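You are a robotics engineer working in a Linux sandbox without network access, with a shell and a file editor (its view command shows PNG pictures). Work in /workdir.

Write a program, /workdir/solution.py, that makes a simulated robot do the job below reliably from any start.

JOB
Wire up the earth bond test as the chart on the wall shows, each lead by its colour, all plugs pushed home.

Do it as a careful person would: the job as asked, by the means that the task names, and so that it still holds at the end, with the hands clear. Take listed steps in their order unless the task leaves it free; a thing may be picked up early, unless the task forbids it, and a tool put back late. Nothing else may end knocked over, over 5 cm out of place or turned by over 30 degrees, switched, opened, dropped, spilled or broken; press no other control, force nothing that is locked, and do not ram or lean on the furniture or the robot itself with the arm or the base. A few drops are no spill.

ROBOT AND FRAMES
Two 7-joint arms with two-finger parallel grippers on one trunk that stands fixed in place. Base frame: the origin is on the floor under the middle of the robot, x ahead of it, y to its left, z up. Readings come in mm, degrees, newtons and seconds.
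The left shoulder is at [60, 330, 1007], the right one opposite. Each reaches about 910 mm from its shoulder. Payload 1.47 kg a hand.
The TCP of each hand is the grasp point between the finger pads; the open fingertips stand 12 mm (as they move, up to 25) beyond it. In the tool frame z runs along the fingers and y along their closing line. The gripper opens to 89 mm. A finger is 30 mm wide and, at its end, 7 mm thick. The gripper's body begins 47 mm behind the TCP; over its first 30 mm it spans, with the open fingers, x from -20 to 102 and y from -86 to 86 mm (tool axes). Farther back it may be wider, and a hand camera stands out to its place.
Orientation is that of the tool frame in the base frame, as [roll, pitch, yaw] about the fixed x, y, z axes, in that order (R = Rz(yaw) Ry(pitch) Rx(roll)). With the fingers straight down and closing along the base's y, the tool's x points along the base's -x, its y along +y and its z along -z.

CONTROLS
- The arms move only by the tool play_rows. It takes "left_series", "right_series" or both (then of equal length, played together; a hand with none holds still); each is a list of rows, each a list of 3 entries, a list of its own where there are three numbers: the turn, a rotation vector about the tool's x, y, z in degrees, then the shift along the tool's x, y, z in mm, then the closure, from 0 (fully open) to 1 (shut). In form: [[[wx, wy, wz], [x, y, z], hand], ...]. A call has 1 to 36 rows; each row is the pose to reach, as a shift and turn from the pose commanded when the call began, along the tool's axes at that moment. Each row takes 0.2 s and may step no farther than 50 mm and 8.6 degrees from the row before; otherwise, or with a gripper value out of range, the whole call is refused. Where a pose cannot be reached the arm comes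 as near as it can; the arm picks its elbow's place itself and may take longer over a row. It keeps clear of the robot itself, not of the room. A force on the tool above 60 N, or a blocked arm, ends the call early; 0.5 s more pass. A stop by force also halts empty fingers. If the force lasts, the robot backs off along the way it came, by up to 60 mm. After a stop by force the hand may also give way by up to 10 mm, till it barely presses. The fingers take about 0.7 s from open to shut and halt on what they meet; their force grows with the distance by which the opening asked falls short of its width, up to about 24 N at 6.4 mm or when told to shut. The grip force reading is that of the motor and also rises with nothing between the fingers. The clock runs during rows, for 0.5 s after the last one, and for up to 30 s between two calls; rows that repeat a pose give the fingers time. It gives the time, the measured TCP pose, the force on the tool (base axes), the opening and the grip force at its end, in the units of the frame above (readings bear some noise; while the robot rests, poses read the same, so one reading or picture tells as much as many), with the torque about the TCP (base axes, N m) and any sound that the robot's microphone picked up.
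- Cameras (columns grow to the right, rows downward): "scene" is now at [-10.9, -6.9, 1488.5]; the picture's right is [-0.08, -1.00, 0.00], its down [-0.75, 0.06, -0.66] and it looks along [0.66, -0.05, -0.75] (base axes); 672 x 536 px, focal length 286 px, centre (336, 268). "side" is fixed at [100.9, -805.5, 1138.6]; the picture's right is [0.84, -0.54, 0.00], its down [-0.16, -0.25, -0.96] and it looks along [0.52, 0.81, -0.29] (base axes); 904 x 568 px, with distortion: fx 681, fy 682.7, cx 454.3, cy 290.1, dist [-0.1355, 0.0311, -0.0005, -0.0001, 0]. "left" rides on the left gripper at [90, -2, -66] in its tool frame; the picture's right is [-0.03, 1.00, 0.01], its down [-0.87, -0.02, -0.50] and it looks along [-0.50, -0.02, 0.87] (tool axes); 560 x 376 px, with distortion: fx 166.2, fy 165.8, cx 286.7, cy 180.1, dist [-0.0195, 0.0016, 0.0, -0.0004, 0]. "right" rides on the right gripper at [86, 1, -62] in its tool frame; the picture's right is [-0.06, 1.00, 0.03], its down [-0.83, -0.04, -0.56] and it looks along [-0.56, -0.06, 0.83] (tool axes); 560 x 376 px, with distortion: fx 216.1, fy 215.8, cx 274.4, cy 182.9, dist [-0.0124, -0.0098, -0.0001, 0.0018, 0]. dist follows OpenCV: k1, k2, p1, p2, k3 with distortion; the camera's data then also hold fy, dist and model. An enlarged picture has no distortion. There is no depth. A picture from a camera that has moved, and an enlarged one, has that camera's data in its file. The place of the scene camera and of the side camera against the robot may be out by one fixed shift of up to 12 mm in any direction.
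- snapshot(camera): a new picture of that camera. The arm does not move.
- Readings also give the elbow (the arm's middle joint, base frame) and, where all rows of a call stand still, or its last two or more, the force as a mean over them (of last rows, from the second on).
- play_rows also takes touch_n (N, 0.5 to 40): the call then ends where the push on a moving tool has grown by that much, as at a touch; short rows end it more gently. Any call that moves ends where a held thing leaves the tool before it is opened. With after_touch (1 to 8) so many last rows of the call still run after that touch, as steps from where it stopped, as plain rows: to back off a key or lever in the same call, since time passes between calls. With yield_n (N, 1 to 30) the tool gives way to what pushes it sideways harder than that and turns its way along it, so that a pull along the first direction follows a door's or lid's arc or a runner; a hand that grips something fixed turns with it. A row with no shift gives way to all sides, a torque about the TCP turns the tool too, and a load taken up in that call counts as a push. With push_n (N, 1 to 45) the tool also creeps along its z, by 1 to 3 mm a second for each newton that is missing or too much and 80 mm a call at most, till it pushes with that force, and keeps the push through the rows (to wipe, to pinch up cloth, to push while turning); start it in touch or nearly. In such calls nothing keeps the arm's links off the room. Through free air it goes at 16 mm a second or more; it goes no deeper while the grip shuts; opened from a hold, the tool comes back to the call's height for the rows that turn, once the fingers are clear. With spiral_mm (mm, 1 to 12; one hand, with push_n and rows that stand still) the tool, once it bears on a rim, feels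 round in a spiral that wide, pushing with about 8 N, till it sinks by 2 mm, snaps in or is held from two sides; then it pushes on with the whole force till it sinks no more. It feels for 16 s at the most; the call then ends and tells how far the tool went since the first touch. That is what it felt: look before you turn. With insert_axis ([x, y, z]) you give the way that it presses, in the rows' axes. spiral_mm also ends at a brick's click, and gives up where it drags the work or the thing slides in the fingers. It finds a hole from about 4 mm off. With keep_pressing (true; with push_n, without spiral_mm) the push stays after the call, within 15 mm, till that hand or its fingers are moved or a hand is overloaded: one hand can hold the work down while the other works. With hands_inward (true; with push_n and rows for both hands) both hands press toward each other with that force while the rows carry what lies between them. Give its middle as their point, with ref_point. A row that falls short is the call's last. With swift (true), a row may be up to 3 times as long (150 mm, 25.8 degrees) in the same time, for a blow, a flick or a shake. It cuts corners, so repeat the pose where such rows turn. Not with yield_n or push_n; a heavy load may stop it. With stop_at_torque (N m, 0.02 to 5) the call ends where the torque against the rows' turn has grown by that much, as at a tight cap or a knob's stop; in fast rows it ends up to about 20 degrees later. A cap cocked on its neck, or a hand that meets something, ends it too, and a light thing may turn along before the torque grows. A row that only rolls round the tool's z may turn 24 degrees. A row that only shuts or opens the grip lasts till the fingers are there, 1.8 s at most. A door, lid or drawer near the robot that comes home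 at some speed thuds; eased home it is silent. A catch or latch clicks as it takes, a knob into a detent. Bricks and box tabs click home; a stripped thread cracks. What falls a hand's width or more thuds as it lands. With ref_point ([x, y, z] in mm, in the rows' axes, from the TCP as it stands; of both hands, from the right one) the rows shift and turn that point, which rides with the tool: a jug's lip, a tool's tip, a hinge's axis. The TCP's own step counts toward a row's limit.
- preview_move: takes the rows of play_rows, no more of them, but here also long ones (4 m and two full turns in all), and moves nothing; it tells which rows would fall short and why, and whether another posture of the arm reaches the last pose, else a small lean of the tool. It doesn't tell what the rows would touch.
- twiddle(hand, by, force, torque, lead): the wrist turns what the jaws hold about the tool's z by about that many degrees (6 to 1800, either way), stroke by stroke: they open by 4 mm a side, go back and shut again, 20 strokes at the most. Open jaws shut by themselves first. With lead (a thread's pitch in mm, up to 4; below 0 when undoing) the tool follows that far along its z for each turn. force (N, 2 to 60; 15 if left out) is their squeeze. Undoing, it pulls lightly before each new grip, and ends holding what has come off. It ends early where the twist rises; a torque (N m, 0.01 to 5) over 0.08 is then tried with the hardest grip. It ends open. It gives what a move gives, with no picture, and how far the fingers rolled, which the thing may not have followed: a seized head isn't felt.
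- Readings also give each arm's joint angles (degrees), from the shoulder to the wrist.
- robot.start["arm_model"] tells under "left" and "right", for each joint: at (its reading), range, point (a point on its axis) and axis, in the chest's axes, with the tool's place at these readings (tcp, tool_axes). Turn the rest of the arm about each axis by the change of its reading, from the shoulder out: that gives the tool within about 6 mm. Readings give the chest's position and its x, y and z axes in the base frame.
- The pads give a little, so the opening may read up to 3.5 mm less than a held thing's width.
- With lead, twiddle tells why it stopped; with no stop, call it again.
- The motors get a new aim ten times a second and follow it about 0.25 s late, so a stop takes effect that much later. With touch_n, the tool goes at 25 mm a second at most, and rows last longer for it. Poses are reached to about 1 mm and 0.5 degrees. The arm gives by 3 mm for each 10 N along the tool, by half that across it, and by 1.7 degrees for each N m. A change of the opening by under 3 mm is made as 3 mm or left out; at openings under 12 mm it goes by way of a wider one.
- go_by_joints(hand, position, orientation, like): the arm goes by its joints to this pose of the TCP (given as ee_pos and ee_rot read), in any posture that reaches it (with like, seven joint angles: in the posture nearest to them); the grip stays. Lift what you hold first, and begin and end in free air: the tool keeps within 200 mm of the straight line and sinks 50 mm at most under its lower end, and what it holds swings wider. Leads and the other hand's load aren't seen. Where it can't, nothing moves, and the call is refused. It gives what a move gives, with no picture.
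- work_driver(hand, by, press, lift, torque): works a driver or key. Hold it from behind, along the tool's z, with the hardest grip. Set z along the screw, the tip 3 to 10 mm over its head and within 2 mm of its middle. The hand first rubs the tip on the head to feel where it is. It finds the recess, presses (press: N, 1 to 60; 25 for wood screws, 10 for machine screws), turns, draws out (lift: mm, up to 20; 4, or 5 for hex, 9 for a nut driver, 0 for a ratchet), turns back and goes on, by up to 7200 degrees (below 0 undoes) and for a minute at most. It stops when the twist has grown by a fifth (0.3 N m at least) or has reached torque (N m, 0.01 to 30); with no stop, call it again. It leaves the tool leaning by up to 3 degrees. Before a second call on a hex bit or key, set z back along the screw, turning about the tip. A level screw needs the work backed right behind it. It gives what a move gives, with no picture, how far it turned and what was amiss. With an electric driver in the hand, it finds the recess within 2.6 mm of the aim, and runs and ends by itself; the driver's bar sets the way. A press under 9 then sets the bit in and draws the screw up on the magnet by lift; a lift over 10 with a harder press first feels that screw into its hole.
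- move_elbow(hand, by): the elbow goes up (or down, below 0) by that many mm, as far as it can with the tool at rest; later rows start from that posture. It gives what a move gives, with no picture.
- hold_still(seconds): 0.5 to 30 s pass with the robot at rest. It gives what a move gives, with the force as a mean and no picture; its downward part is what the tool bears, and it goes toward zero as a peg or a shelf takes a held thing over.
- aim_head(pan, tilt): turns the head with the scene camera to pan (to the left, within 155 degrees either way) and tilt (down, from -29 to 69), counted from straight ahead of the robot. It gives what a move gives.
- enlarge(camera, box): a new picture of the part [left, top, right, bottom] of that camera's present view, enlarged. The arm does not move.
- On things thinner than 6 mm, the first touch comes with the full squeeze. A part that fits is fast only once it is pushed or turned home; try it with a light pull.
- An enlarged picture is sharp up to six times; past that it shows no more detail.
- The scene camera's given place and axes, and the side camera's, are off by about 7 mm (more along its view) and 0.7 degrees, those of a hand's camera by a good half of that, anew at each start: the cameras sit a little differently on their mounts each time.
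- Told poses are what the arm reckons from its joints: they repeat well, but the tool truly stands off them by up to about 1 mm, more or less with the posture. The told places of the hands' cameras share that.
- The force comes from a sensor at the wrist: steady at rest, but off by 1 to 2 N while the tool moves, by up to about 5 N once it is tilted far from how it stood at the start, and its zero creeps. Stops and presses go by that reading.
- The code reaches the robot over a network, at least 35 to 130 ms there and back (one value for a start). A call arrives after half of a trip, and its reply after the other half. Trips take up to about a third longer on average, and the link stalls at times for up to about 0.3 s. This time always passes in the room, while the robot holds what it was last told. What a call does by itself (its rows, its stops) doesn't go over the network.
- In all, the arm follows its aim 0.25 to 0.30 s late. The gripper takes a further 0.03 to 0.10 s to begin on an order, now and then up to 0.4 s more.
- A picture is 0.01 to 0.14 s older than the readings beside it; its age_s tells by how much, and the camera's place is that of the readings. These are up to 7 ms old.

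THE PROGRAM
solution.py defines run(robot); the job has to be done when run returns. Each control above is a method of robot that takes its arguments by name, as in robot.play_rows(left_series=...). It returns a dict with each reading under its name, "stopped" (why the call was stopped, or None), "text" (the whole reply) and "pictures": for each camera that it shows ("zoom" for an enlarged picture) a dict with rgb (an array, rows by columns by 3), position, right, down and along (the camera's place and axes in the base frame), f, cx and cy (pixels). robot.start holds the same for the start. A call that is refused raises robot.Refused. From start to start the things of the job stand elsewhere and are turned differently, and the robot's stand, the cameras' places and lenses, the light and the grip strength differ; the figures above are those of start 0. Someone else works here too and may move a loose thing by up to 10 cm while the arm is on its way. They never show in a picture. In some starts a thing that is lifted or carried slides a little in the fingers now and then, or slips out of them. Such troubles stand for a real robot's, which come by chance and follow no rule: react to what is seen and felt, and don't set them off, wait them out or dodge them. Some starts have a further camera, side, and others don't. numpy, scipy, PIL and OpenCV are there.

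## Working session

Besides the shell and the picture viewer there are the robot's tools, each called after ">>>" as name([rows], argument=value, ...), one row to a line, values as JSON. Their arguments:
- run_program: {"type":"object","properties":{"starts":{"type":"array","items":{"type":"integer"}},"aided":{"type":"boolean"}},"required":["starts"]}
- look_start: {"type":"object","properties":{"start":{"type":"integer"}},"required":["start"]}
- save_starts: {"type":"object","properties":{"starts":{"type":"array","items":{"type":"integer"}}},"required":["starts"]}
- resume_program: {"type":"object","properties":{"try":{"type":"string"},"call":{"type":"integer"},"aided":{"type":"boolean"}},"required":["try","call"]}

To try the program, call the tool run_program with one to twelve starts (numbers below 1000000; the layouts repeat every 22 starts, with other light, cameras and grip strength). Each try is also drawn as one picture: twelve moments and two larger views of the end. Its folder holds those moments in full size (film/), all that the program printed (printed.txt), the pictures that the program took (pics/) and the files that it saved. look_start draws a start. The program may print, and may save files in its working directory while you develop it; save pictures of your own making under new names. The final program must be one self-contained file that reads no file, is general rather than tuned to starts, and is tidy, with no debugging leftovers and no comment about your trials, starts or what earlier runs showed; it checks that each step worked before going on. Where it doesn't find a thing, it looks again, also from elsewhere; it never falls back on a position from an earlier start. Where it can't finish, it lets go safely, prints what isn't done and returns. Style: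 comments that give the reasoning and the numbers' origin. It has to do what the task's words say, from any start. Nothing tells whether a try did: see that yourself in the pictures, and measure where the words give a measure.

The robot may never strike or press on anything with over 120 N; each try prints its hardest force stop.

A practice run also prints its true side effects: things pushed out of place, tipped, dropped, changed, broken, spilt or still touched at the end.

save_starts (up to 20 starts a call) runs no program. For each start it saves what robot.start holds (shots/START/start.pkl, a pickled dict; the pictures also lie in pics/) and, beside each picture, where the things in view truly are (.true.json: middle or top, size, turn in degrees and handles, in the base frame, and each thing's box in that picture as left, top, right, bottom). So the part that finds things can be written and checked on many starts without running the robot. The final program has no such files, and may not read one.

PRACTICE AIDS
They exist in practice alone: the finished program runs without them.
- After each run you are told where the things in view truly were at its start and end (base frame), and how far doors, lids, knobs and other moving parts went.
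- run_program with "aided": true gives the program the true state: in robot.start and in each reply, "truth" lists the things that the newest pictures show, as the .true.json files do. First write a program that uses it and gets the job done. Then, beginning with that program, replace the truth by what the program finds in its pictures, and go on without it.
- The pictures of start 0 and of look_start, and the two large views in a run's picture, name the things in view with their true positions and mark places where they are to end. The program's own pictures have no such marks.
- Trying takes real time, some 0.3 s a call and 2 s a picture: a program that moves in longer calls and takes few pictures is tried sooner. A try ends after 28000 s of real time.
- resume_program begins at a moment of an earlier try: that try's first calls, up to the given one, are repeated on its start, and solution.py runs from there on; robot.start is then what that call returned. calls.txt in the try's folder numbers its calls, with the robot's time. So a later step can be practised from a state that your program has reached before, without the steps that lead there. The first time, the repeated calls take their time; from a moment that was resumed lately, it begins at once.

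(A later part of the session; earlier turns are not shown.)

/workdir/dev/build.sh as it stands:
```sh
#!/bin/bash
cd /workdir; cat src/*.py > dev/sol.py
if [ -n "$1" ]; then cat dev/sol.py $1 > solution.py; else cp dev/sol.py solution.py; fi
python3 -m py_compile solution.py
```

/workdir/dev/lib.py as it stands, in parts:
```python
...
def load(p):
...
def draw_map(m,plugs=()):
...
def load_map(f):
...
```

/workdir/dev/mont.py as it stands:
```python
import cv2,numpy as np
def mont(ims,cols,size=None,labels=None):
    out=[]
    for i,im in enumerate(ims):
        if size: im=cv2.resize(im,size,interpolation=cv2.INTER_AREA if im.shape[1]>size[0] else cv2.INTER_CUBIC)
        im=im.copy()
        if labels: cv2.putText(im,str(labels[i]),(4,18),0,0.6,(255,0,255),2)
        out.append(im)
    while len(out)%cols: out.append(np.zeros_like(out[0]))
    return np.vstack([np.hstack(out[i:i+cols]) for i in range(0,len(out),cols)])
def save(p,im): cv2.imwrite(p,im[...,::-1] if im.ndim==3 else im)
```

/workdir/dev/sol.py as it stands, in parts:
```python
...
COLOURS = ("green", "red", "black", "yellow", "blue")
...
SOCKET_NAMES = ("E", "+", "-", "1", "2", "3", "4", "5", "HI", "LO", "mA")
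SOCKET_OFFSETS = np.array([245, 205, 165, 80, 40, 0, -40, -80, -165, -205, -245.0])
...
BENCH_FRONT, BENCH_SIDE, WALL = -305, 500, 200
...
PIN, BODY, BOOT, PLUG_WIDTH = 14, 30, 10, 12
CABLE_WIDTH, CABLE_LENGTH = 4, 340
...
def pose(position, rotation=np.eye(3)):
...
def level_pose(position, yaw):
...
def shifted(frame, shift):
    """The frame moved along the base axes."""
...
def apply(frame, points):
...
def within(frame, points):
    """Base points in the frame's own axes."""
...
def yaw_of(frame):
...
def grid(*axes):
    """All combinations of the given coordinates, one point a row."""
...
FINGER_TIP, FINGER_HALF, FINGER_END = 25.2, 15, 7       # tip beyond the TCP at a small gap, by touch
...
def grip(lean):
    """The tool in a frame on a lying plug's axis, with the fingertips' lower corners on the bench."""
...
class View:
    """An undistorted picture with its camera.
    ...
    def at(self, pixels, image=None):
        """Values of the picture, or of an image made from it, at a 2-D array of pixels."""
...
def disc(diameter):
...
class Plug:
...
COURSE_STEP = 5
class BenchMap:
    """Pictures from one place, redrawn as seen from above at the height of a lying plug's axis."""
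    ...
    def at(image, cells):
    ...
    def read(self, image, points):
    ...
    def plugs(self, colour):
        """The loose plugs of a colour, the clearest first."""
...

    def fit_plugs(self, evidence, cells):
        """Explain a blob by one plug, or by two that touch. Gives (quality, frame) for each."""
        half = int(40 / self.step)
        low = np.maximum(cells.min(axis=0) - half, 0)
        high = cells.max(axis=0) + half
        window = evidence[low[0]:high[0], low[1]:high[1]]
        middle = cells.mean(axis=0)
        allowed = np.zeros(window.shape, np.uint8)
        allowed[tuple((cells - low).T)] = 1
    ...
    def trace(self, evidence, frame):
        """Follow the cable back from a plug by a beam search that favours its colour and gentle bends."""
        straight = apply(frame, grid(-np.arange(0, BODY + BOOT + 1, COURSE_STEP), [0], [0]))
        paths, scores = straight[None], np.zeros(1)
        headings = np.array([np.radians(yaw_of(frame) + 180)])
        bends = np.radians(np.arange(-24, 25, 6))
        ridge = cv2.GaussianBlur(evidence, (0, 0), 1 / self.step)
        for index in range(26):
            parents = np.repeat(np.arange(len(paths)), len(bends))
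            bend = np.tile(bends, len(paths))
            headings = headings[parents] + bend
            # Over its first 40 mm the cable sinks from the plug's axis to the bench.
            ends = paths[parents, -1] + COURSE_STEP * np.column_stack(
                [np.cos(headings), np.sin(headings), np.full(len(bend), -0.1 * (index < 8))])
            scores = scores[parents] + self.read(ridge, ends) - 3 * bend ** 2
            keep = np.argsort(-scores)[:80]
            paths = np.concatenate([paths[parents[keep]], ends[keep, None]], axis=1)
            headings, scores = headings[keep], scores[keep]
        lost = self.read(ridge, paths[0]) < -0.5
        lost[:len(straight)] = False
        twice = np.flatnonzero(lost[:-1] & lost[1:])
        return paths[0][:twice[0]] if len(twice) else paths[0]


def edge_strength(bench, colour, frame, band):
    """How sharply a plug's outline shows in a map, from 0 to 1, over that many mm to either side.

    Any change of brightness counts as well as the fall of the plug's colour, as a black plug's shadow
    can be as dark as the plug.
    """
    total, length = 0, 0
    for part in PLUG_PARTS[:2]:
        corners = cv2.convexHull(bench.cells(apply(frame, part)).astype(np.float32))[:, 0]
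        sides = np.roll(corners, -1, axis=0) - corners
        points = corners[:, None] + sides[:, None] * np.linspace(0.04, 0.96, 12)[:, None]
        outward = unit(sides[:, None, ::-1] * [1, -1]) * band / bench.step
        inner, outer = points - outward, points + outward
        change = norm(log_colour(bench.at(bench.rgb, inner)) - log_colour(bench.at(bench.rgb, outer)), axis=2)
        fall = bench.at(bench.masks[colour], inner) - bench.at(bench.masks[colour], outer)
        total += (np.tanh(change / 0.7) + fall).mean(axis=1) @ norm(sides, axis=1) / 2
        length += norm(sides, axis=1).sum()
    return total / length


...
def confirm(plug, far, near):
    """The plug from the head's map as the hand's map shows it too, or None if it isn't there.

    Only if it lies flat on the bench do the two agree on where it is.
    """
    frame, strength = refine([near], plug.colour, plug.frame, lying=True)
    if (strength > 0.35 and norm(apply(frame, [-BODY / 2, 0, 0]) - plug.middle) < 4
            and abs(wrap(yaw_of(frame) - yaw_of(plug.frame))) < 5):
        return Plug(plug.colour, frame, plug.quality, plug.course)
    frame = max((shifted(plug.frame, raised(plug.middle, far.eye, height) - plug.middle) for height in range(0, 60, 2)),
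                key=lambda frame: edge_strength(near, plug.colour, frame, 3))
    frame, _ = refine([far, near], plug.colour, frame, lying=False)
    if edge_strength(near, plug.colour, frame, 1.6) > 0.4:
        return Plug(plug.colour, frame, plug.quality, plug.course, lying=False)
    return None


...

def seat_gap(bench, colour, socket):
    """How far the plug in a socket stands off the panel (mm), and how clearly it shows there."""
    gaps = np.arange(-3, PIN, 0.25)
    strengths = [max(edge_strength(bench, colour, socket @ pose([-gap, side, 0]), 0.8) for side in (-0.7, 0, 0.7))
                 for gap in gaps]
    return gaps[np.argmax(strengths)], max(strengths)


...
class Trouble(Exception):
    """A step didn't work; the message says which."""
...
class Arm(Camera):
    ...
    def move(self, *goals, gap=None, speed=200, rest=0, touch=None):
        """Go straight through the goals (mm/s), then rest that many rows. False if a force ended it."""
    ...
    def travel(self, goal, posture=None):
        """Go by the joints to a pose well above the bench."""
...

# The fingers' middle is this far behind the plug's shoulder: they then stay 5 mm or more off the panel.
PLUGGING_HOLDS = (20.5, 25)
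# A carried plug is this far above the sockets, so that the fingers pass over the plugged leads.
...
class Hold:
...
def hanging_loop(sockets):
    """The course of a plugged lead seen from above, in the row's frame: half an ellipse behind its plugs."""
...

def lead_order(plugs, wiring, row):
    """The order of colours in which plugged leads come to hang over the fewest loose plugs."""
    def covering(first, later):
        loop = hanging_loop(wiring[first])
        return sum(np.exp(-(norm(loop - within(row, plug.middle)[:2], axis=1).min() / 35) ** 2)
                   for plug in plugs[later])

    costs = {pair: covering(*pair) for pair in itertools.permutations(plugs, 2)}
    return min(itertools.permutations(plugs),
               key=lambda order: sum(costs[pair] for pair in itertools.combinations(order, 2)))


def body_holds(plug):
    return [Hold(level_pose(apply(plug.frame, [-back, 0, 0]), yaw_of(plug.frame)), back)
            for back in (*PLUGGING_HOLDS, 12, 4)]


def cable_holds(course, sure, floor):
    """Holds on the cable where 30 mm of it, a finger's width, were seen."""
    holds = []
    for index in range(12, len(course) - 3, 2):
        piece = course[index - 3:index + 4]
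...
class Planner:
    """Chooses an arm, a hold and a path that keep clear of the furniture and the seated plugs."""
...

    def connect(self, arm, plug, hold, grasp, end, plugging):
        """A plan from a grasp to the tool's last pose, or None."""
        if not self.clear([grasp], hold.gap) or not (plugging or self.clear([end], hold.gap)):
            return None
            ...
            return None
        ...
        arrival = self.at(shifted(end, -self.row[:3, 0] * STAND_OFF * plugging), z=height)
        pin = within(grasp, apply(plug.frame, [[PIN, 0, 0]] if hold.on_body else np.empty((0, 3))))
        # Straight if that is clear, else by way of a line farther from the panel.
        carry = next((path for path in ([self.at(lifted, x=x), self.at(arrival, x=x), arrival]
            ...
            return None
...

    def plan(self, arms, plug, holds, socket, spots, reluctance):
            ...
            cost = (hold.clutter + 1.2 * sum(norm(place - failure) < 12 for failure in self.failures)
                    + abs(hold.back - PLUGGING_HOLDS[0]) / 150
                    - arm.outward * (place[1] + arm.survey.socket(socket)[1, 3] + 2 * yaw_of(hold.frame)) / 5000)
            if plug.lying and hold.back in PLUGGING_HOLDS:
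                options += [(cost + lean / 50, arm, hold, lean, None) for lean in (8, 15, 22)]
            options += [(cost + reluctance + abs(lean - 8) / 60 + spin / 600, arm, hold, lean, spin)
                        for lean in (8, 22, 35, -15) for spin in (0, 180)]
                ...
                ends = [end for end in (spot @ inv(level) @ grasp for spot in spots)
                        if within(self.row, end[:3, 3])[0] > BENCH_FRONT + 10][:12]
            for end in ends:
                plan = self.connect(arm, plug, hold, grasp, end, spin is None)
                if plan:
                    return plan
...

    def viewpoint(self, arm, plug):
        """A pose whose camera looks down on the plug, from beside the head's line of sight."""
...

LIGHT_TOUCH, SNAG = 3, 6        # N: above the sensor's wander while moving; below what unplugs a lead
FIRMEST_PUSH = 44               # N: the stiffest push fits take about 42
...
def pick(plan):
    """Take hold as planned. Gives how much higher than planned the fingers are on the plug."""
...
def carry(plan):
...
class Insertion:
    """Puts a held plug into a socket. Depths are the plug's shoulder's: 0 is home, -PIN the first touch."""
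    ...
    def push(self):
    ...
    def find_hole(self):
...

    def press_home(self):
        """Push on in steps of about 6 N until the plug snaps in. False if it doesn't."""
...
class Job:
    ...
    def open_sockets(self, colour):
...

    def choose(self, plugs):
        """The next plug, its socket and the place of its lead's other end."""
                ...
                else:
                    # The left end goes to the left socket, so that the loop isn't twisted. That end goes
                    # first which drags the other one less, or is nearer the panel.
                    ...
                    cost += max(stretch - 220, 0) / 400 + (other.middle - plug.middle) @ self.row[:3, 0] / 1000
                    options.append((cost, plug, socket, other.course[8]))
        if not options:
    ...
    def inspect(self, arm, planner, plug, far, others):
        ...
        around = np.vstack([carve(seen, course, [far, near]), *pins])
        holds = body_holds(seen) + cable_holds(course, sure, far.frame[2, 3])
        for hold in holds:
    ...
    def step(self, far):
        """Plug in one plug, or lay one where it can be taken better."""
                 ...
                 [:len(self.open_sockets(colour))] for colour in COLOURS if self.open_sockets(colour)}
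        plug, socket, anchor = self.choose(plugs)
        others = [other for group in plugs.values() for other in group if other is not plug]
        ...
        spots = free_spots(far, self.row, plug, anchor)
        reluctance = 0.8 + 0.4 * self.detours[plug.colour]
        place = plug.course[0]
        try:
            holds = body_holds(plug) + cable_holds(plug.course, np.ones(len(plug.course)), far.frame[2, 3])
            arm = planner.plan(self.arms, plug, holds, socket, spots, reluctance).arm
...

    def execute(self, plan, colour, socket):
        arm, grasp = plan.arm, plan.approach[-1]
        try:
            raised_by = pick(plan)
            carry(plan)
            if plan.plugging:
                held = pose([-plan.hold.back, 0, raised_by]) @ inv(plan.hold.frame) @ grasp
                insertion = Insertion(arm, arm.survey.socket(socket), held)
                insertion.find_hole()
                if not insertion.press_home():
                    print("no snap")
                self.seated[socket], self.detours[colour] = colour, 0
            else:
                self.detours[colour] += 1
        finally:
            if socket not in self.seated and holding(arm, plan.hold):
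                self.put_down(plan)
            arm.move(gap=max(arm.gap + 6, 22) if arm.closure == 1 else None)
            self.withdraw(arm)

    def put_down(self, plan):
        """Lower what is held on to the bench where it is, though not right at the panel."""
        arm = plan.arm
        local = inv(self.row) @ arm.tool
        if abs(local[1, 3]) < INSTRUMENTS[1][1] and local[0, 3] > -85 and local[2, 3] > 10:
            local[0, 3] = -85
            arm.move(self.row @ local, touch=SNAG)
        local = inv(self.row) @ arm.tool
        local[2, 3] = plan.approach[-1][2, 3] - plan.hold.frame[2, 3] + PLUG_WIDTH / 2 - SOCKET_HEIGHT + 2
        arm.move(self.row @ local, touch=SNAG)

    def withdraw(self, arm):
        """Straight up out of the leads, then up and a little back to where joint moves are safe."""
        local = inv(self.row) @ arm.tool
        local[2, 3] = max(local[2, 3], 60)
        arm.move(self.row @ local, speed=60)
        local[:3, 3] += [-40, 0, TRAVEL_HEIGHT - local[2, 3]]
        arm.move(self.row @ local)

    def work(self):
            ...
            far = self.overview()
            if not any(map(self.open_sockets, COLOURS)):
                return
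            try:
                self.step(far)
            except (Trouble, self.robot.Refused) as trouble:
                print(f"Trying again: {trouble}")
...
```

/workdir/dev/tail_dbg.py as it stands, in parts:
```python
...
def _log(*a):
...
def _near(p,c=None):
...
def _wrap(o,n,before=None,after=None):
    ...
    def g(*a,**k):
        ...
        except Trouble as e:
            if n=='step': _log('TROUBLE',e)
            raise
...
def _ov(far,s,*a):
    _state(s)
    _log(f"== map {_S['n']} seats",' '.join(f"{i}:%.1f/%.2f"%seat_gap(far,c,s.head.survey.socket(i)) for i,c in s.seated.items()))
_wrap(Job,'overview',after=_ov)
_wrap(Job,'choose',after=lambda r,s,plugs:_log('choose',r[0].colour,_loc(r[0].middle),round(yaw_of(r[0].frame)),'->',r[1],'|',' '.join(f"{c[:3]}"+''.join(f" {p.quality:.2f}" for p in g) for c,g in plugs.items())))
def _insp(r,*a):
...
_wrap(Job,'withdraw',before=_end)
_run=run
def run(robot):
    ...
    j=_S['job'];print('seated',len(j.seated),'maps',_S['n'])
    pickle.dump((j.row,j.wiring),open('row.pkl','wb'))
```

>>> resume_program(try="009_start0", call=393, aided=true)

```text
start 0: the program ran to its end; ended at 718 s after 78 calls; force stops 0; side effects: bond yellow a is still touched; picture: runs/010_start0/film.png
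truly, at the start (base frame, mm): green lead middle [530.0, 266.0, 745.0]; green plug middle [632.0, 310.0, 749.0], turned -88.0 degrees; green plug middle [634.0, 247.0, 749.0], turned -73.0 degrees; red lead middle [477.0, 22.0, 747.0]; red plug middle [566.0, 113.0, 749.0], turned -55.0 degrees; red plug middle [564.0, 25.0, 749.0], turned -76.0 degrees; black lead middle [462.0, -78.0, 746.0]; black plug middle [522.0, -85.0, 749.0], turned -133.0 degrees; black plug middle [576.0, -158.0, 749.0], turned -114.0 degrees; yellow lead middle [469.0, -253.0, 745.0]; yellow plug middle [600.0, -282.0, 749.0], turned -116.0 degrees; yellow plug middle [522.0, -324.0, 749.0], turned -104.0 degrees; blue lead middle [547.0, -410.0, 745.0]; blue plug middle [683.0, -395.0, 749.0], turned -96.0 degrees; blue plug middle [615.0, -445.0, 749.0], turned -86.0 degrees
truly, at the end (base frame, mm): green lead middle [617.0, 38.0, 776.0]; green plug middle [681.0, 162.0, 786.0], turned -90.0 degrees; green plug middle [681.0, -2.0, 786.0], turned -90.0 degrees; red lead middle [583.0, 11.0, 763.0]; red plug middle [681.0, 123.0, 786.0], turned -90.0 degrees; red plug middle [680.0, -82.0, 785.0], turned -91.0 degrees; black lead middle [547.0, -83.0, 753.0]; black plug middle [593.0, -94.0, 749.0], turned -132.0 degrees; black plug middle [676.0, -122.0, 785.0], turned -91.0 degrees; yellow lead middle [582.0, -142.0, 764.0]; yellow plug middle [681.0, -42.0, 786.0], turned -90.0 degrees; yellow plug middle [679.0, -247.0, 786.0], turned -91.0 degrees; blue lead middle [547.0, -410.0, 745.0]; blue plug middle [683.0, -395.0, 749.0], turned -96.0 degrees; blue plug middle [615.0, -445.0, 749.0], turned -86.0 degrees; card cover middle [506.0, 696.0, 757.0], turned -122.0 degrees
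in  -1.1/20.6/680* -0.5/22.3/681 -0.4/25.2/681 -0.3/29.9/681 -0.2/32.3/681 -0.1/37.2/681
out -0.1/34.9/681 -0.1/32.2/681 -0.1/29.5/681 -0.2/26.9/681 -0.2/24.7/681 -0.3/22.2/681 -0.3/19.7/681 -0.4/17.6/681 -0.4/15.0/681 -0.5/11.7/681 -0.6/10.0/681 -0.6/7.1/681 -0.7/4.7/681 -0.7/2.7/681 -0.8/-0.0/681 -0.8/-3.1/681 -0.8/-5.4/681 -0.9/-7.8/681 -1.0/-9.9/681 -1.1/-12.0/681 -1.1/-12.0/681 -1.2/-14.1/681 -1.3/-16.9/681 -1.4/-19.1/681 -1.3/-21.1/680 -1.4/-23.0/680 -1.5/-25.1/680 -1.6/-27.2/680 -11.7/-2.6/670* -15.7/-0.2/666 -15.8/-0.2/666 -18.2/0.1/663 -19.2/0.2/662 -20.0/0.3/662
in  -18.6/0.4/663 -17.4/0.3/664 -16.4/0.3/665 -15.9/0.4/666 -14.9/0.4/667 -14.1/2.4/668 -13.8/3.0/668 -12.0/2.9/670 -11.9/3.9/670 -11.0/5.7/670 -10.9/6.3/671 -10.2/7.3/671 -7.6/5.9/674 -7.5/6.6/674 -6.9/8.9/675 -6.9/9.2/675 -6.1/11.3/675 -6.0/11.8/675 -5.5/14.3/676 -4.9/16.3/677 -4.8/16.6/677 -3.2/15.9/678 -2.0/16.3/679* -1.3/17.3/680 -0.7/17.8/681 -0.7/19.8/681 -0.6/22.3/681 -0.6/24.8/681 -0.5/27.4/681 -0.4/29.7/681 -0.3/31.8/681 -0.2/34.2/681 -0.1/36.3/681 0.1/38.3/681 0.3/40.1/681 0.3/40.0/681
[{'name': 'yellow lead', 'centre': [582.0, -142.0, 764.0], 'corners': [[654.0, -247.0, 786.0], [656.0, -42.0, 786.0], [567.0, -60.0, 755.0], [567.0, -227.0, 761.0]], 'top_z': 786.0}, {'name': 'yellow plug', 'centre': [681.0, -42.0, 786.0], 'size': [12.0, 12.0, 54.0], 'yaw': -90.0, 'tilt': 90, 'foot_top_z': [780.0, 792.0]}, {'name': 'yellow plug', 'centre': [679.0, -247.0, 786.0], 'size': [12.0, 12.0, 54.0], 'yaw': -91.0, 'tilt': 90, 'foot_top_z': [779.0, 792.0]}]
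```

```bash
cd /workdir && python3 - <<'E'
p='/workdir/src/55_stereo.py';s=open(p).read()
s=s.replace('def edge_strength(bench, colour, frame, band):','def edge_strength(bench, colour, frame, band):')
i=s.index('def seat_gap')
s=s[:i]+'''def shows_seated(bench, colour, socket):
    """Whether a plug of that colour sticks out of a socket, be it home or not."""
    # Its boot and the start of its cable show against the bench, where black can be told too.
    stem = apply(socket, grid(np.arange(-48, -36, 2), np.arange(-4, 5), [0])).reshape(6, -1, 3)
    return bench.read(bench.masks[colour], stem).max(axis=1).mean()


def seat_gap(bench, colour, socket):
    gaps = np.arange(-3, PIN, 0.5)
    strengths = [max(edge_strength(bench, colour, socket @ pose([-gap, side, 0]), 1.2) for side in (-0.7, 0, 0.7))
                 for gap in gaps]
    return gaps[np.argmax(strengths)], max(strengths)


'''
open(p,'w').write(s)
p='/workdir/src/50_map.py';s=open(p).read()
s=s.replace('for index in range(26):','for index in range(CABLE_LENGTH // 2 // COURSE_STEP):')
s=s.replace('''    def fit_plugs(''','''    def hidden_by(self, plug, colour):
        """About how often a cable of that colour crosses over this plug's half of its lead."""
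        points = np.linspace(plug.course[:-1], plug.course[1:], COURSE_STEP, endpoint=False)
        return self.read(self.masks[colour] * (1 - self.masks[plug.colour]), points).sum() / CABLE_WIDTH

    def fit_plugs(''')
open(p,'w').write(s)
E
dev/build.sh; cat > dev/t_seat.py <<'E'
from lib import *
from sol import *
from multiprocessing import Pool
W={'green':[0,3],'red':[1,5],'black':[2,6],'yellow':[4,8],'blue':[7,9]}
def f(p):
    m=load_map(p);o=[]
    for c in W:
        for i in W[c]:
            S=m.row@pose([0,SOCKET_OFFSETS[i],0]);o.append((c,i in m.seated_d,shows_seated(m,c,S),*seat_gap(m,c,S)))
    if p.endswith('01f.pkl'):
        P={c:m.plugs(c) for c in COLOURS}
        print(p,[(a,b,round(float(h),1)) for a in P for b in P if a!=b for h in [sum(m.hidden_by(q,b) for q in P[a])] if h>.1])
    return o
R=sum(Pool(2).map(f,glob.glob(f'/workdir/runs/{sys.argv[1]}*/m*f.pkl')),[])
for c in W:
    for s in (0,1):
        A=np.array([r[2:] for r in R if r[0]==c and r[1]==s]);print(c,s,A.min(0),A.max(0))
E
cd dev; OMP_NUM_THREADS=1 python3 t_seat.py 009
```

```text
/workdir/runs/009_start3/m01f.pkl [('green', 'red', 5.4), ('green', 'yellow', 0.6), ('black', 'yellow', 4.0)]
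/workdir/runs/009_start0/m01f.pkl [('black', 'red', 2.2)]
green 0 [ 0.   -3.    0.09] [ 0.   13.5   0.21]
green 1 [1.   0.5  0.54] [1.   2.   0.64]
red 0 [ 0.   -3.    0.18] [0.   4.   0.19]
red 1 [1.   0.5  0.51] [1.   4.5  0.62]
black 0 [0.   2.   0.18] [0.26 4.5  0.24]
black 1 [1.   0.   0.35] [1.   1.5  0.47]
yellow 0 [ 0.   -2.5   0.18] [0.   4.5  0.21]
yellow 1 [1.   1.   0.55] [1.   4.5  0.58]
blue 0 [ 0.  -3.   0.1] [0.   4.   0.21]
blue 1 [1.   0.   0.51] [1.   1.5  0.61]
```

```bash
cd /workdir && python3 - <<'E'
p='/workdir/src/55_stereo.py';s=open(p).read()
i=s.index('def shows_seated')
s=s[:i]+'''def sticks_in(bench, colour, socket):
    """How surely a plug of that colour sticks in a socket, home or not: above 1 yes, under 0.5 no.

    Its outline has to show, and its boot's colour against the bench, where black can be told too.
    """
    boot = apply(socket, grid(range(-48, -36, 2), range(-4, 5), [0])).reshape(6, -1, 3)
    coloured = bench.read(bench.masks[colour], boot).max(axis=1).mean()
    outlined = max(edge_strength(bench, colour, socket @ pose(shift), 1.2)
                   for shift in grid(range(-10, 2), [-0.7, 0, 0.7], [0]))
    return min(coloured / 0.8, outlined / 0.3)


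'''
s=s.replace('''    if edge_strength(near, plug.colour, frame, 1.6) > 0.4:
        return Plug(plug.colour, frame, plug.quality, plug.course, lying=False)
    return None
''','''    if edge_strength(near, plug.colour, frame, 1.6) < 0.4:
        return None
    lying = apply(frame, [-BODY / 2, 0, 0])[2] < near.frame[2, 3] + 3 and abs(frame[2, 0]) < 0.15
    return Plug(plug.colour, frame, plug.quality, plug.course, lying)
''')
open(p,'w').write(s)

p='/workdir/src/50_map.py';s=open(p).read()
s=s.replace('''        return self.read(self.masks[colour] * (1 - self.masks[plug.colour]), points).sum() / CABLE_WIDTH
''','''        covered = cv2.dilate(self.masks[colour], disc(9 / self.step)) * (self.masks[plug.colour] < 0.3)
        return min(self.read(covered, points).sum() / CABLE_WIDTH, 1)
''').replace('"""About how often a cable of that colour crosses over this plug\'s half of its lead."""','"""Whether a cable of that colour crosses over this plug\'s half of its lead, from 0 to 1."""')
s=s.replace("np.arange(-24, 25, 6)","[-40, -28, -18, -11, -5, 0, 5, 11, 18, 28, 40]")
s=s.replace('''            keep = np.argsort(-scores)[:80]
''','''            # Only the best path to each place is kept, or the beam would fill up with near twins.
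            order = np.argsort(-scores)[:400]
            places = np.round(np.column_stack([ends[order, :2] / 1.5, headings[order] / 0.2]))
            keep = order[np.sort(np.unique(places, axis=0, return_index=True)[1])[:80]]
''')
i=s.index("        lost = self.read(ridge, paths[0])")
s=s[:i]+'''        # The trace ends where 10 mm of it are bare bench, or 40 mm are hidden.
        values = self.read(ridge, paths[0])
        for end in range(len(straight), len(values)):
            if values[end:end + 2].max() < -0.5 or values[end:end + 8].max() < 0.1:
                return paths[0][:end]
        return paths[0]


'''
open(p,'w').write(s)

p='/workdir/src/70_plan.py';s=open(p).read()
s=s.replace('''def lead_order(plugs, wiring, row):
    """The order of colours in which plugged leads come to hang over the fewest loose plugs."""
    def covering(first, later):
        loop = hanging_loop(wiring[first])
        return sum(np.exp(-(norm(loop - within(row, plug.middle)[:2], axis=1).min() / 35) ** 2)
                   for plug in plugs[later])

    costs = {pair: covering(*pair)''','''def lead_order(bench, plugs, wiring, row):
    """The order of colours that least often draws a lead from under another, or hangs one over loose plugs."""
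    def conflict(first, later):
        loop = hanging_loop(wiring[first])
        distances = [norm(loop - within(row, plug.middle)[:2], axis=1).min() for plug in plugs[later]]
        return (sum(np.exp(-(distance / 35) ** 2) for distance in distances)
                + 0.6 * sum(bench.hidden_by(plug, later) for plug in plugs[first]))

    costs = {pair: conflict(*pair)''')
s=s.replace('''def body_holds(plug):
    return [Hold(level_pose(apply(plug.frame, [-back, 0, 0]), yaw_of(plug.frame)), back)
            for back in (*PLUGGING_HOLDS, 12, 4)]


def cable_holds(course, sure, floor):
    """Holds on the cable where 30 mm of it, a finger's width, were seen."""
    holds = []
''','''def possible_holds(plug, course, sure, floor):
    """Holds on the plug's body, and on its cable where 30 mm of it, a finger's width, were seen."""
    holds = []
    for back in (*PLUGGING_HOLDS, 12, 4):
        place = apply(plug.frame, [-back, 0, 0])
        place[2] = floor if plug.lying else max(place[2] - 4, floor)
        holds.append(Hold(level_pose(place, yaw_of(plug.frame)), back))
''')
s=s.replace("PLUGGING_HOLDS = (20.5, 25)","PLUGGING_HOLDS = (20, 24)").replace("they then stay 5 mm or more","they then stay 5 mm or more")
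s=s.replace('''                    + abs(hold.back - PLUGGING_HOLDS[0]) / 150
''','''                    + abs(hold.back - PLUGGING_HOLDS[0]) / 150 + max(hold.back - 80, 0) / 80
''')
s=s.replace('''                options += [(cost + lean / 50, arm, hold, lean, None) for lean in (8, 15, 22)]
''','''                # A lean lifts the pads' front corners off the plug, so the grip is then further forward.
                leans = (8, 15, 20) if hold.back == PLUGGING_HOLDS[0] else (8,)
                options += [(cost + (lean - 8) / 25 + (hold.back - PLUGGING_HOLDS[0]) / 15, arm, hold, lean, None)
                            for lean in leans]
''')
s=s.replace('''                        if within(self.row, end[:3, 3])[0] > BENCH_FRONT + 10][:12]
''','''                        if within(self.row, end[:3, 3])[0] > BENCH_FRONT + 10]
                if hold.back > 90:      # the plug isn't lifted; it only follows once the cable is taut
                    ends = [end for end in ends if norm(end[:2, 3] - plug.frame[:2, 3]) > hold.back + 25]
''').replace("            for end in ends:\n","            for end in ends[:12]:\n")
open(p,'w').write(s)

p='/workdir/src/80_skills.py';s=open(p).read()
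s=s.replace("LIGHT_TOUCH, SNAG = 3, 6        # N: above the sensor's wander while moving; below what unplugs a lead","LIGHT_TOUCH, SNAG = 3, 8        # N: above the sensor's wander while moving; a third of what unplugs a lead")
i=s.index('    def press_home')
s=s[:i]+'''    def press_home(self, limit):
        """Push on in steps of about 6 N until the plug snaps in, or the hand has got to the limit."""
        arm = self.arm
        while "snap" not in arm.heard:
            if (self.push() > FIRMEST_PUSH - 3 or self.depth(arm.tool) > limit or self.depth(arm.aim) > limit + 25
                    or not arm.move(self.at(self.depth(arm.aim) + 2.5), speed=8)):
                return False
        arm.move(self.at(self.depth(arm.aim) + 4.5), speed=8)       # the stop lies 1.5 mm past the snap
        return True

    def relax(self):
        """Take the push off the arm's spring, or the hand would jump at the panel as it lets go."""
        self.arm.move(self.at(self.depth(self.arm.tool) - 0.5), speed=20, rest=1)

    def resists_pull(self):
        """Whether the socket holds the plug against a light pull."""
        depth = self.depth(self.arm.tool)
        self.arm.move(self.at(depth - 2.5), speed=8, rest=2)
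        resists = self.push() < -LIGHT_TOUCH
        self.arm.move(self.at(depth), speed=8)
        return resists


def plug_in(plan, socket, raised_by):
    """Push the held plug into the socket. False if it sticks there but isn't home."""
    held = pose([-plan.hold.back, 0, raised_by]) @ inv(plan.hold.frame) @ plan.approach[-1]
    insertion = Insertion(plan.arm, socket, held)
    insertion.find_hole()
    # If the plug slides in the fingers, they meet the panel at this depth.
    home = insertion.press_home(plan.hold.back - FINGER_HALF)
    insertion.relax()
    if not home and not insertion.resists_pull():
        raise Trouble("the plug didn't go in")
    return home


def push_from_behind(plan, socket):
    """Finish a plug that sticks in its socket. Shut on its tapered boot, the fingers can't slide along it."""
    arm, (high, above, grasp) = plan.arm, plan.approach
    arm.travel(high, plan.posture)
    arm.move(above, gap=plan.hold.gap, rest=1)
    if not arm.move(grasp, touch=SNAG):
        raise Trouble("something is under the fingers")
    insertion = Insertion(arm, socket, inv(socket) @ grasp)
    arm.move(gap=0, rest=1)
    if arm.gap < CABLE_WIDTH:
        raise Trouble("no plug was felt in the socket")
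    home = insertion.press_home(15) or insertion.push() > FIRMEST_PUSH - 3
    insertion.relax()
    if not home:
        raise Trouble("the plug couldn't be pushed home")


'''
open(p,'w').write(s)

p='/workdir/src/70_plan.py';s=open(p).read()
s=s.replace('''    def viewpoint(self''','''    def behind(self, arms, socket):
        """A plan to take the plug in a socket by its boot, with the fingers just clear of its body."""
        for lean, arm in itertools.product((8, 20), sorted(arms, key=lambda arm: -arm.outward * SOCKET_OFFSETS[socket])):
            hold = Hold(arm.survey.socket(socket) @ pose([-BODY - FINGER_HALF - 4, 0, -3]), 0)
            grasp = hold.frame @ grip(lean)
            plan = self.connect(arm, None, hold, grasp, shifted(grasp, 15 * self.row[:3, 0]), True)
            if plan:
                return plan
        raise Trouble(f"socket {SOCKET_NAMES[socket]} is out of reach")

    def viewpoint(self''')
s=s.replace('''        pin = within(grasp, apply(plug.frame, [[PIN, 0, 0]] if hold.on_body else np.empty((0, 3))))
''','''        pin = within(grasp, apply(hold.frame, [[(hold.back + PIN) * hold.on_body, 0, 0]]))
''').replace("def connect(self, arm, plug, hold,","def connect(self, arm, hold,").replace("self.connect(arm, plug, hold,","self.connect(arm, hold,").replace("self.connect(arm, None, hold,","self.connect(arm, hold,")
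open(p,'w').write(s)

p='/workdir/src/90_job.py';s=open(p).read()
s=s.replace("def choose(self, plugs):","def choose(self, far, plugs):").replace("lead_order(plugs,","lead_order(far, plugs,").replace("self.choose(plugs)","self.choose(far, plugs)")
i=s.index("                    # The left end goes");j=s.index("                    options.append((cost, plug, socket, other.course[8]))")
s=s[:i]+'''                    # The left end goes to the left socket, and that end goes first which needn't pass
                    # over the other one: else the loop gets twisted.
                    right = within(plug.frame, other.middle)[1] > within(other.frame, plug.middle)[1]
                    socket = sockets[int(right)]
                    room = (within(self.row, other.middle)[1] - SOCKET_OFFSETS[socket]) * (1 if right else -1)
                    cost += np.clip((150 - room) / 300, 0, 0.9)
'''+s[j:]
s=s.replace("body_holds(seen) + cable_holds(course, sure, far.frame[2, 3])","possible_holds(seen, course, sure, far.frame[2, 3])")
s=s.replace("body_holds(plug) + cable_holds(plug.course, np.ones(len(plug.course)), far.frame[2, 3])","possible_holds(plug, plug.course, np.ones(len(plug.course)), far.frame[2, 3])")
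s=s.replace("0.8 + 0.4 * self.detours","0.8 + 0.5 * self.detours")
i=s.index("    def execute");j=s.index("    def put_down")
s=s[:i]+'''    def execute(self, plan, colour, socket):
        arm, in_socket = plan.arm, False
        try:
            raised_by = pick(plan)
            carry(plan)
            if plan.plugging:
                if plug_in(plan, arm.survey.socket(socket), raised_by):
                    self.seated[socket] = colour
                in_socket = True
            self.detours[colour] = 0 if plan.plugging else self.detours[colour] + 1
        finally:
            if arm.closure == 1 and not in_socket:
                self.put_down(plan)
            self.withdraw(arm)

    def check_seats(self, far):
        """Compare the sockets with the record. Gives one whose plug is in but not known to be home."""
        for colour, sockets in self.wiring.items():
            for socket in sockets:
                seat = self.head.survey.socket(socket)
                sureness = sticks_in(far, colour, seat)
                if socket in self.seated and sureness < 0.5 and len(far.plugs(colour)) > len(self.open_sockets(colour)):
                    print(f"The {colour} plug has come out of socket {SOCKET_NAMES[socket]}.")
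                    del self.seated[socket]
                tries = sum(norm(failure - seat[:3, 3]) < 1 for failure in self.failures)
                if socket not in self.seated and sureness > 1 and tries < 2:
                    return socket, colour
        return None

    def finish(self, socket, colour):
        self.failures.append(self.head.survey.socket(socket)[:3, 3])
        plan = Planner(self.row, self.seated, self.failures).behind(self.arms, socket)
        try:
            push_from_behind(plan, plan.arm.survey.socket(socket))
            self.seated[socket] = colour
        finally:
            self.withdraw(plan.arm)

'''+s[j:]
s=s.replace('''        """Straight up out of the leads, then up and a little back to where joint moves are safe."""
''','''        """Let go and rise straight out of the leads, then on and a little back to where joint moves are safe."""
        if arm.closure == 1:
            arm.move(gap=max(arm.gap + 6, 20))
''')
s=s.replace('''            if not any(map(self.open_sockets, COLOURS)):
                return
            try:
                self.step(far)
''','''            unfinished = self.check_seats(far)
            if not any(map(self.open_sockets, COLOURS)):
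                return
            try:
                if unfinished:
                    self.finish(*unfinished)
                else:
                    self.step(far)
''')
open(p,'w').write(s)

p='/workdir/dev/tail_dbg.py';s=open(p).read()
s=s.replace('''    _log(f"== map {_S['n']} seats",' '.join(f"{i}:%.1f/%.2f"%seat_gap(far,c,s.head.survey.socket(i)) for i,c in s.seated.items()))''','''    o=[f"{i}{'S' if i in s.seated else 'O'}:{v:.2f}" for c in s.wiring for i in s.wiring[c] for v in [sticks_in(far,c,s.head.survey.socket(i))] if (v<1.05 if i in s.seated else v>0.6)]
    if o: _log("  seats?",*o)''')
s=s.replace("lambda r,s,plugs:_log('choose',","lambda r,s,far,plugs:_log(f\"#{_S['n']}\",").replace("if n=='step': _log('TROUBLE',e)","if n in('step','finish'): _log('TROUBLE',e)")
s=s.replace("_run=run","_wrap(Job,'step');_wrap(Job,'finish',before=lambda s,*a:_log('FINISH',a))\n_run=run")
s=s.replace("""    pickle.dump((j.row,j.wiring),open('row.pkl','wb'))""","""    if _S['truth']: _log('END',' '.join(f"{within(S,t[1])[0]+13:.1f}" if norm(t[1]-S[:3,3])<30 else 'MISSING' for c in j.wiring for i in j.wiring[c] for S in [j.head.survey.socket(i)] for t in [_near(S[:3,3],c)]))""")
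open(p,'w').write(s)
E
dev/build.sh dev/tail_dbg.py; cat > dev/t_seat.py <<'E'
from lib import *
from sol import *
ims=[]
for s in (0,2,4,9,16,20):
    D=pickle.load(open(f'/workdir/runs/008_start{s}/looks.pkl','rb'))
    m=BenchMap([View(v) for v in D['hv']],D['left'][0],(-320,-400),(10,400),1)
    P={c:m.plugs(c) for c in COLOURS}
    print(s,[(a,b,round(float(h),1)) for a in P for b in P if a!=b for h in [sum(m.hidden_by(q,b) for q in P[a])] if h>.1],lead_order(m,P,{'green':[0,3],'red':[1,5],'black':[2,6],'yellow':[4,8],'blue':[7,9]},D['left'][0]))
    ims+=[draw_map(m,sum(P.values(),[]))]
save('/workdir/view/a.png',mont(ims,2))
E
cd dev; OMP_NUM_THREADS=1 python3 t_seat.py
cat > brief.py <<'E'
# one short entry per step; details only where something is unusual
import sys,re,glob
for d in sorted(glob.glob(f'/workdir/runs/{sys.argv[1]}_start*'),key=lambda d:int(d.split('start')[1])):
    o=[];pk=None
    try: L=open(d+'/log.txt').read().split('\n')
    except FileNotFoundError: print(d,'no log');continue
    for l in L:
        l=l.split('] ',1)[-1].strip()
        if l.startswith('#'): o.append(' '+l.split()[0][1:]+l.split()[1][:3].replace('bla','K').replace('blu','B')[0].upper())
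        elif l.startswith('seen lying False'): o.append('^')
        elif l.startswith('plan'):
            b=re.search(r'back (\S+) lean (\S+)',l)
            if 'MOVE' in l: o.append(f"m{b[1]}")
        elif l.startswith('picked'):
            h=float(l.split()[2])
            if abs(h)>1.2: o.append(f'(h{h})')
        elif l.startswith('ins'):
            f=[int(x) for x in re.findall(r'/(-?\d+)',l.split('*')[0])]
            if not l.startswith('ins (0, 0)') or '*' not in l or max(f,default=0)>26: o.append(l[4:l.index(')')+1].replace(' ','')+f"{max(f,default=0)}N"+('' if '*' in l else '!nosnap'))
        elif l.startswith(('seen','carried')) or not l: pass
        else: o.append(' <'+l[:int(sys.argv[2]) if len(sys.argv)>2 else 90]+'>')
    print(d.split('start')[1]+':'+''.join(o))
E
```

```text
0 [('black', 'red', 1.0)] ('red', 'black', 'green', 'yellow', 'blue')
2 [('black', 'red', 1.0)] ('black', 'red', 'green', 'yellow', 'blue')
4 [('green', 'red', 1.0), ('green', 'black', 0.6), ('green', 'yellow', 1.0)] ('black', 'yellow', 'red', 'green', 'blue')
9 [('red', 'black', 0.5), ('black', 'red', 0.6)] ('black', 'red', 'green', 'yellow', 'blue')
16 [('yellow', 'red', 0.3), ('yellow', 'black', 1.0), ('yellow', 'blue', 2.0)] ('red', 'black', 'green', 'blue', 'yellow')
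20 [('black', 'red', 0.2)] ('red', 'green', 'black', 'yellow', 'blue')
```

View /workdir/view/a.png

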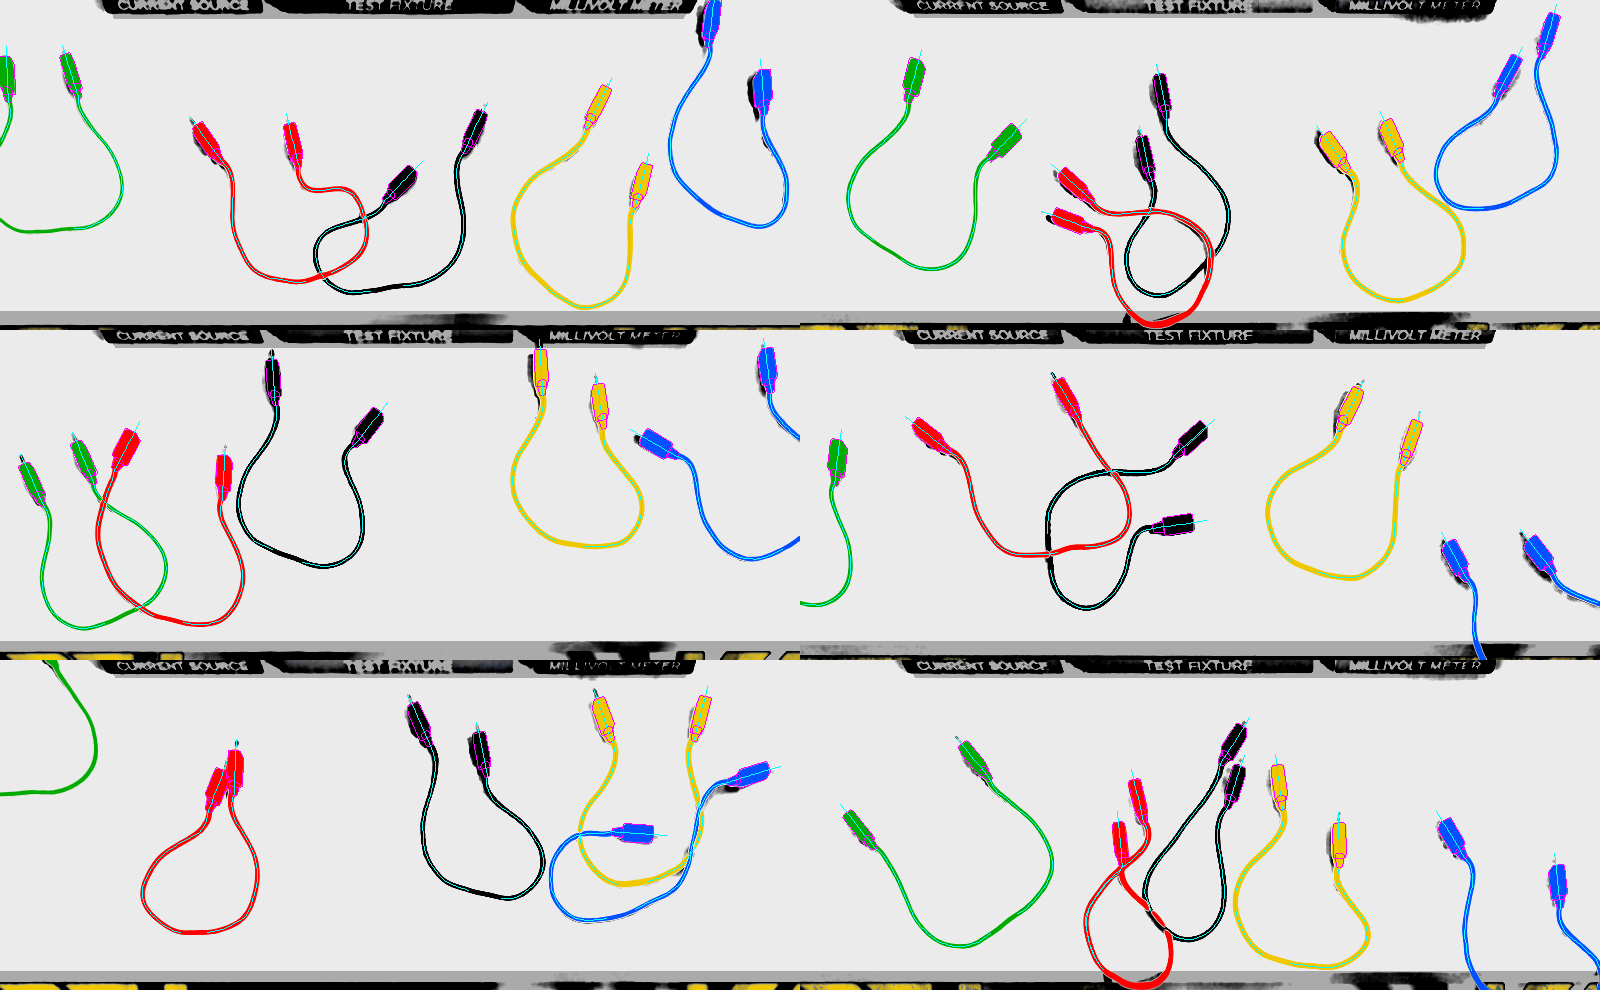

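```bash
cd /workdir && ls src dev runs | head -80 && wc -l src/*.py
```

```text
dev:
brief.py
build.sh
lib.py
maps.py
mont.py
rows.pkl
show.py
sol.py
t_avg.py
t_black.py
t_look.py
t_map.py
t_reach.py
t_row.py
t_seat.py
tail_dbg.py
tail_look.py
tail_x.py

runs:
003_start0
004_start0
005_start0
006_start0
007_start1
007_start10
007_start12
007_start14
007_start16
007_start2
007_start20
007_start21
007_start3
007_start4
007_start5
007_start9
008_start0
008_start1
008_start10
008_start12
008_start16
008_start2
008_start20
008_start21
008_start3
008_start4
008_start5
008_start9
009_start0
009_start3
010_start0

src:
00_head.py
05_constants.py
10_geometry.py
20_kinematics.py
25_hand.py
30_view.py
35_colour.py
40_sockets.py
45_chart.py
50_map.py
55_stereo.py
60_arm.py
65_calibrate.py
70_plan.py
80_skills.py
90_job.py
   11 src/00_head.py
   29 src/05_constants.py
   74 src/10_geometry.py
   80 src/20_kinematics.py
   35 src/25_hand.py
   58 src/30_view.py
   21 src/35_colour.py
  112 src/40_sockets.py
   28 src/45_chart.py
  199 src/50_map.py
  121 src/55_stereo.py
  104 src/60_arm.py
   71 src/65_calibrate.py
  219 src/70_plan.py
  137 src/80_skills.py
  188 src/90_job.py
 1487 total
```

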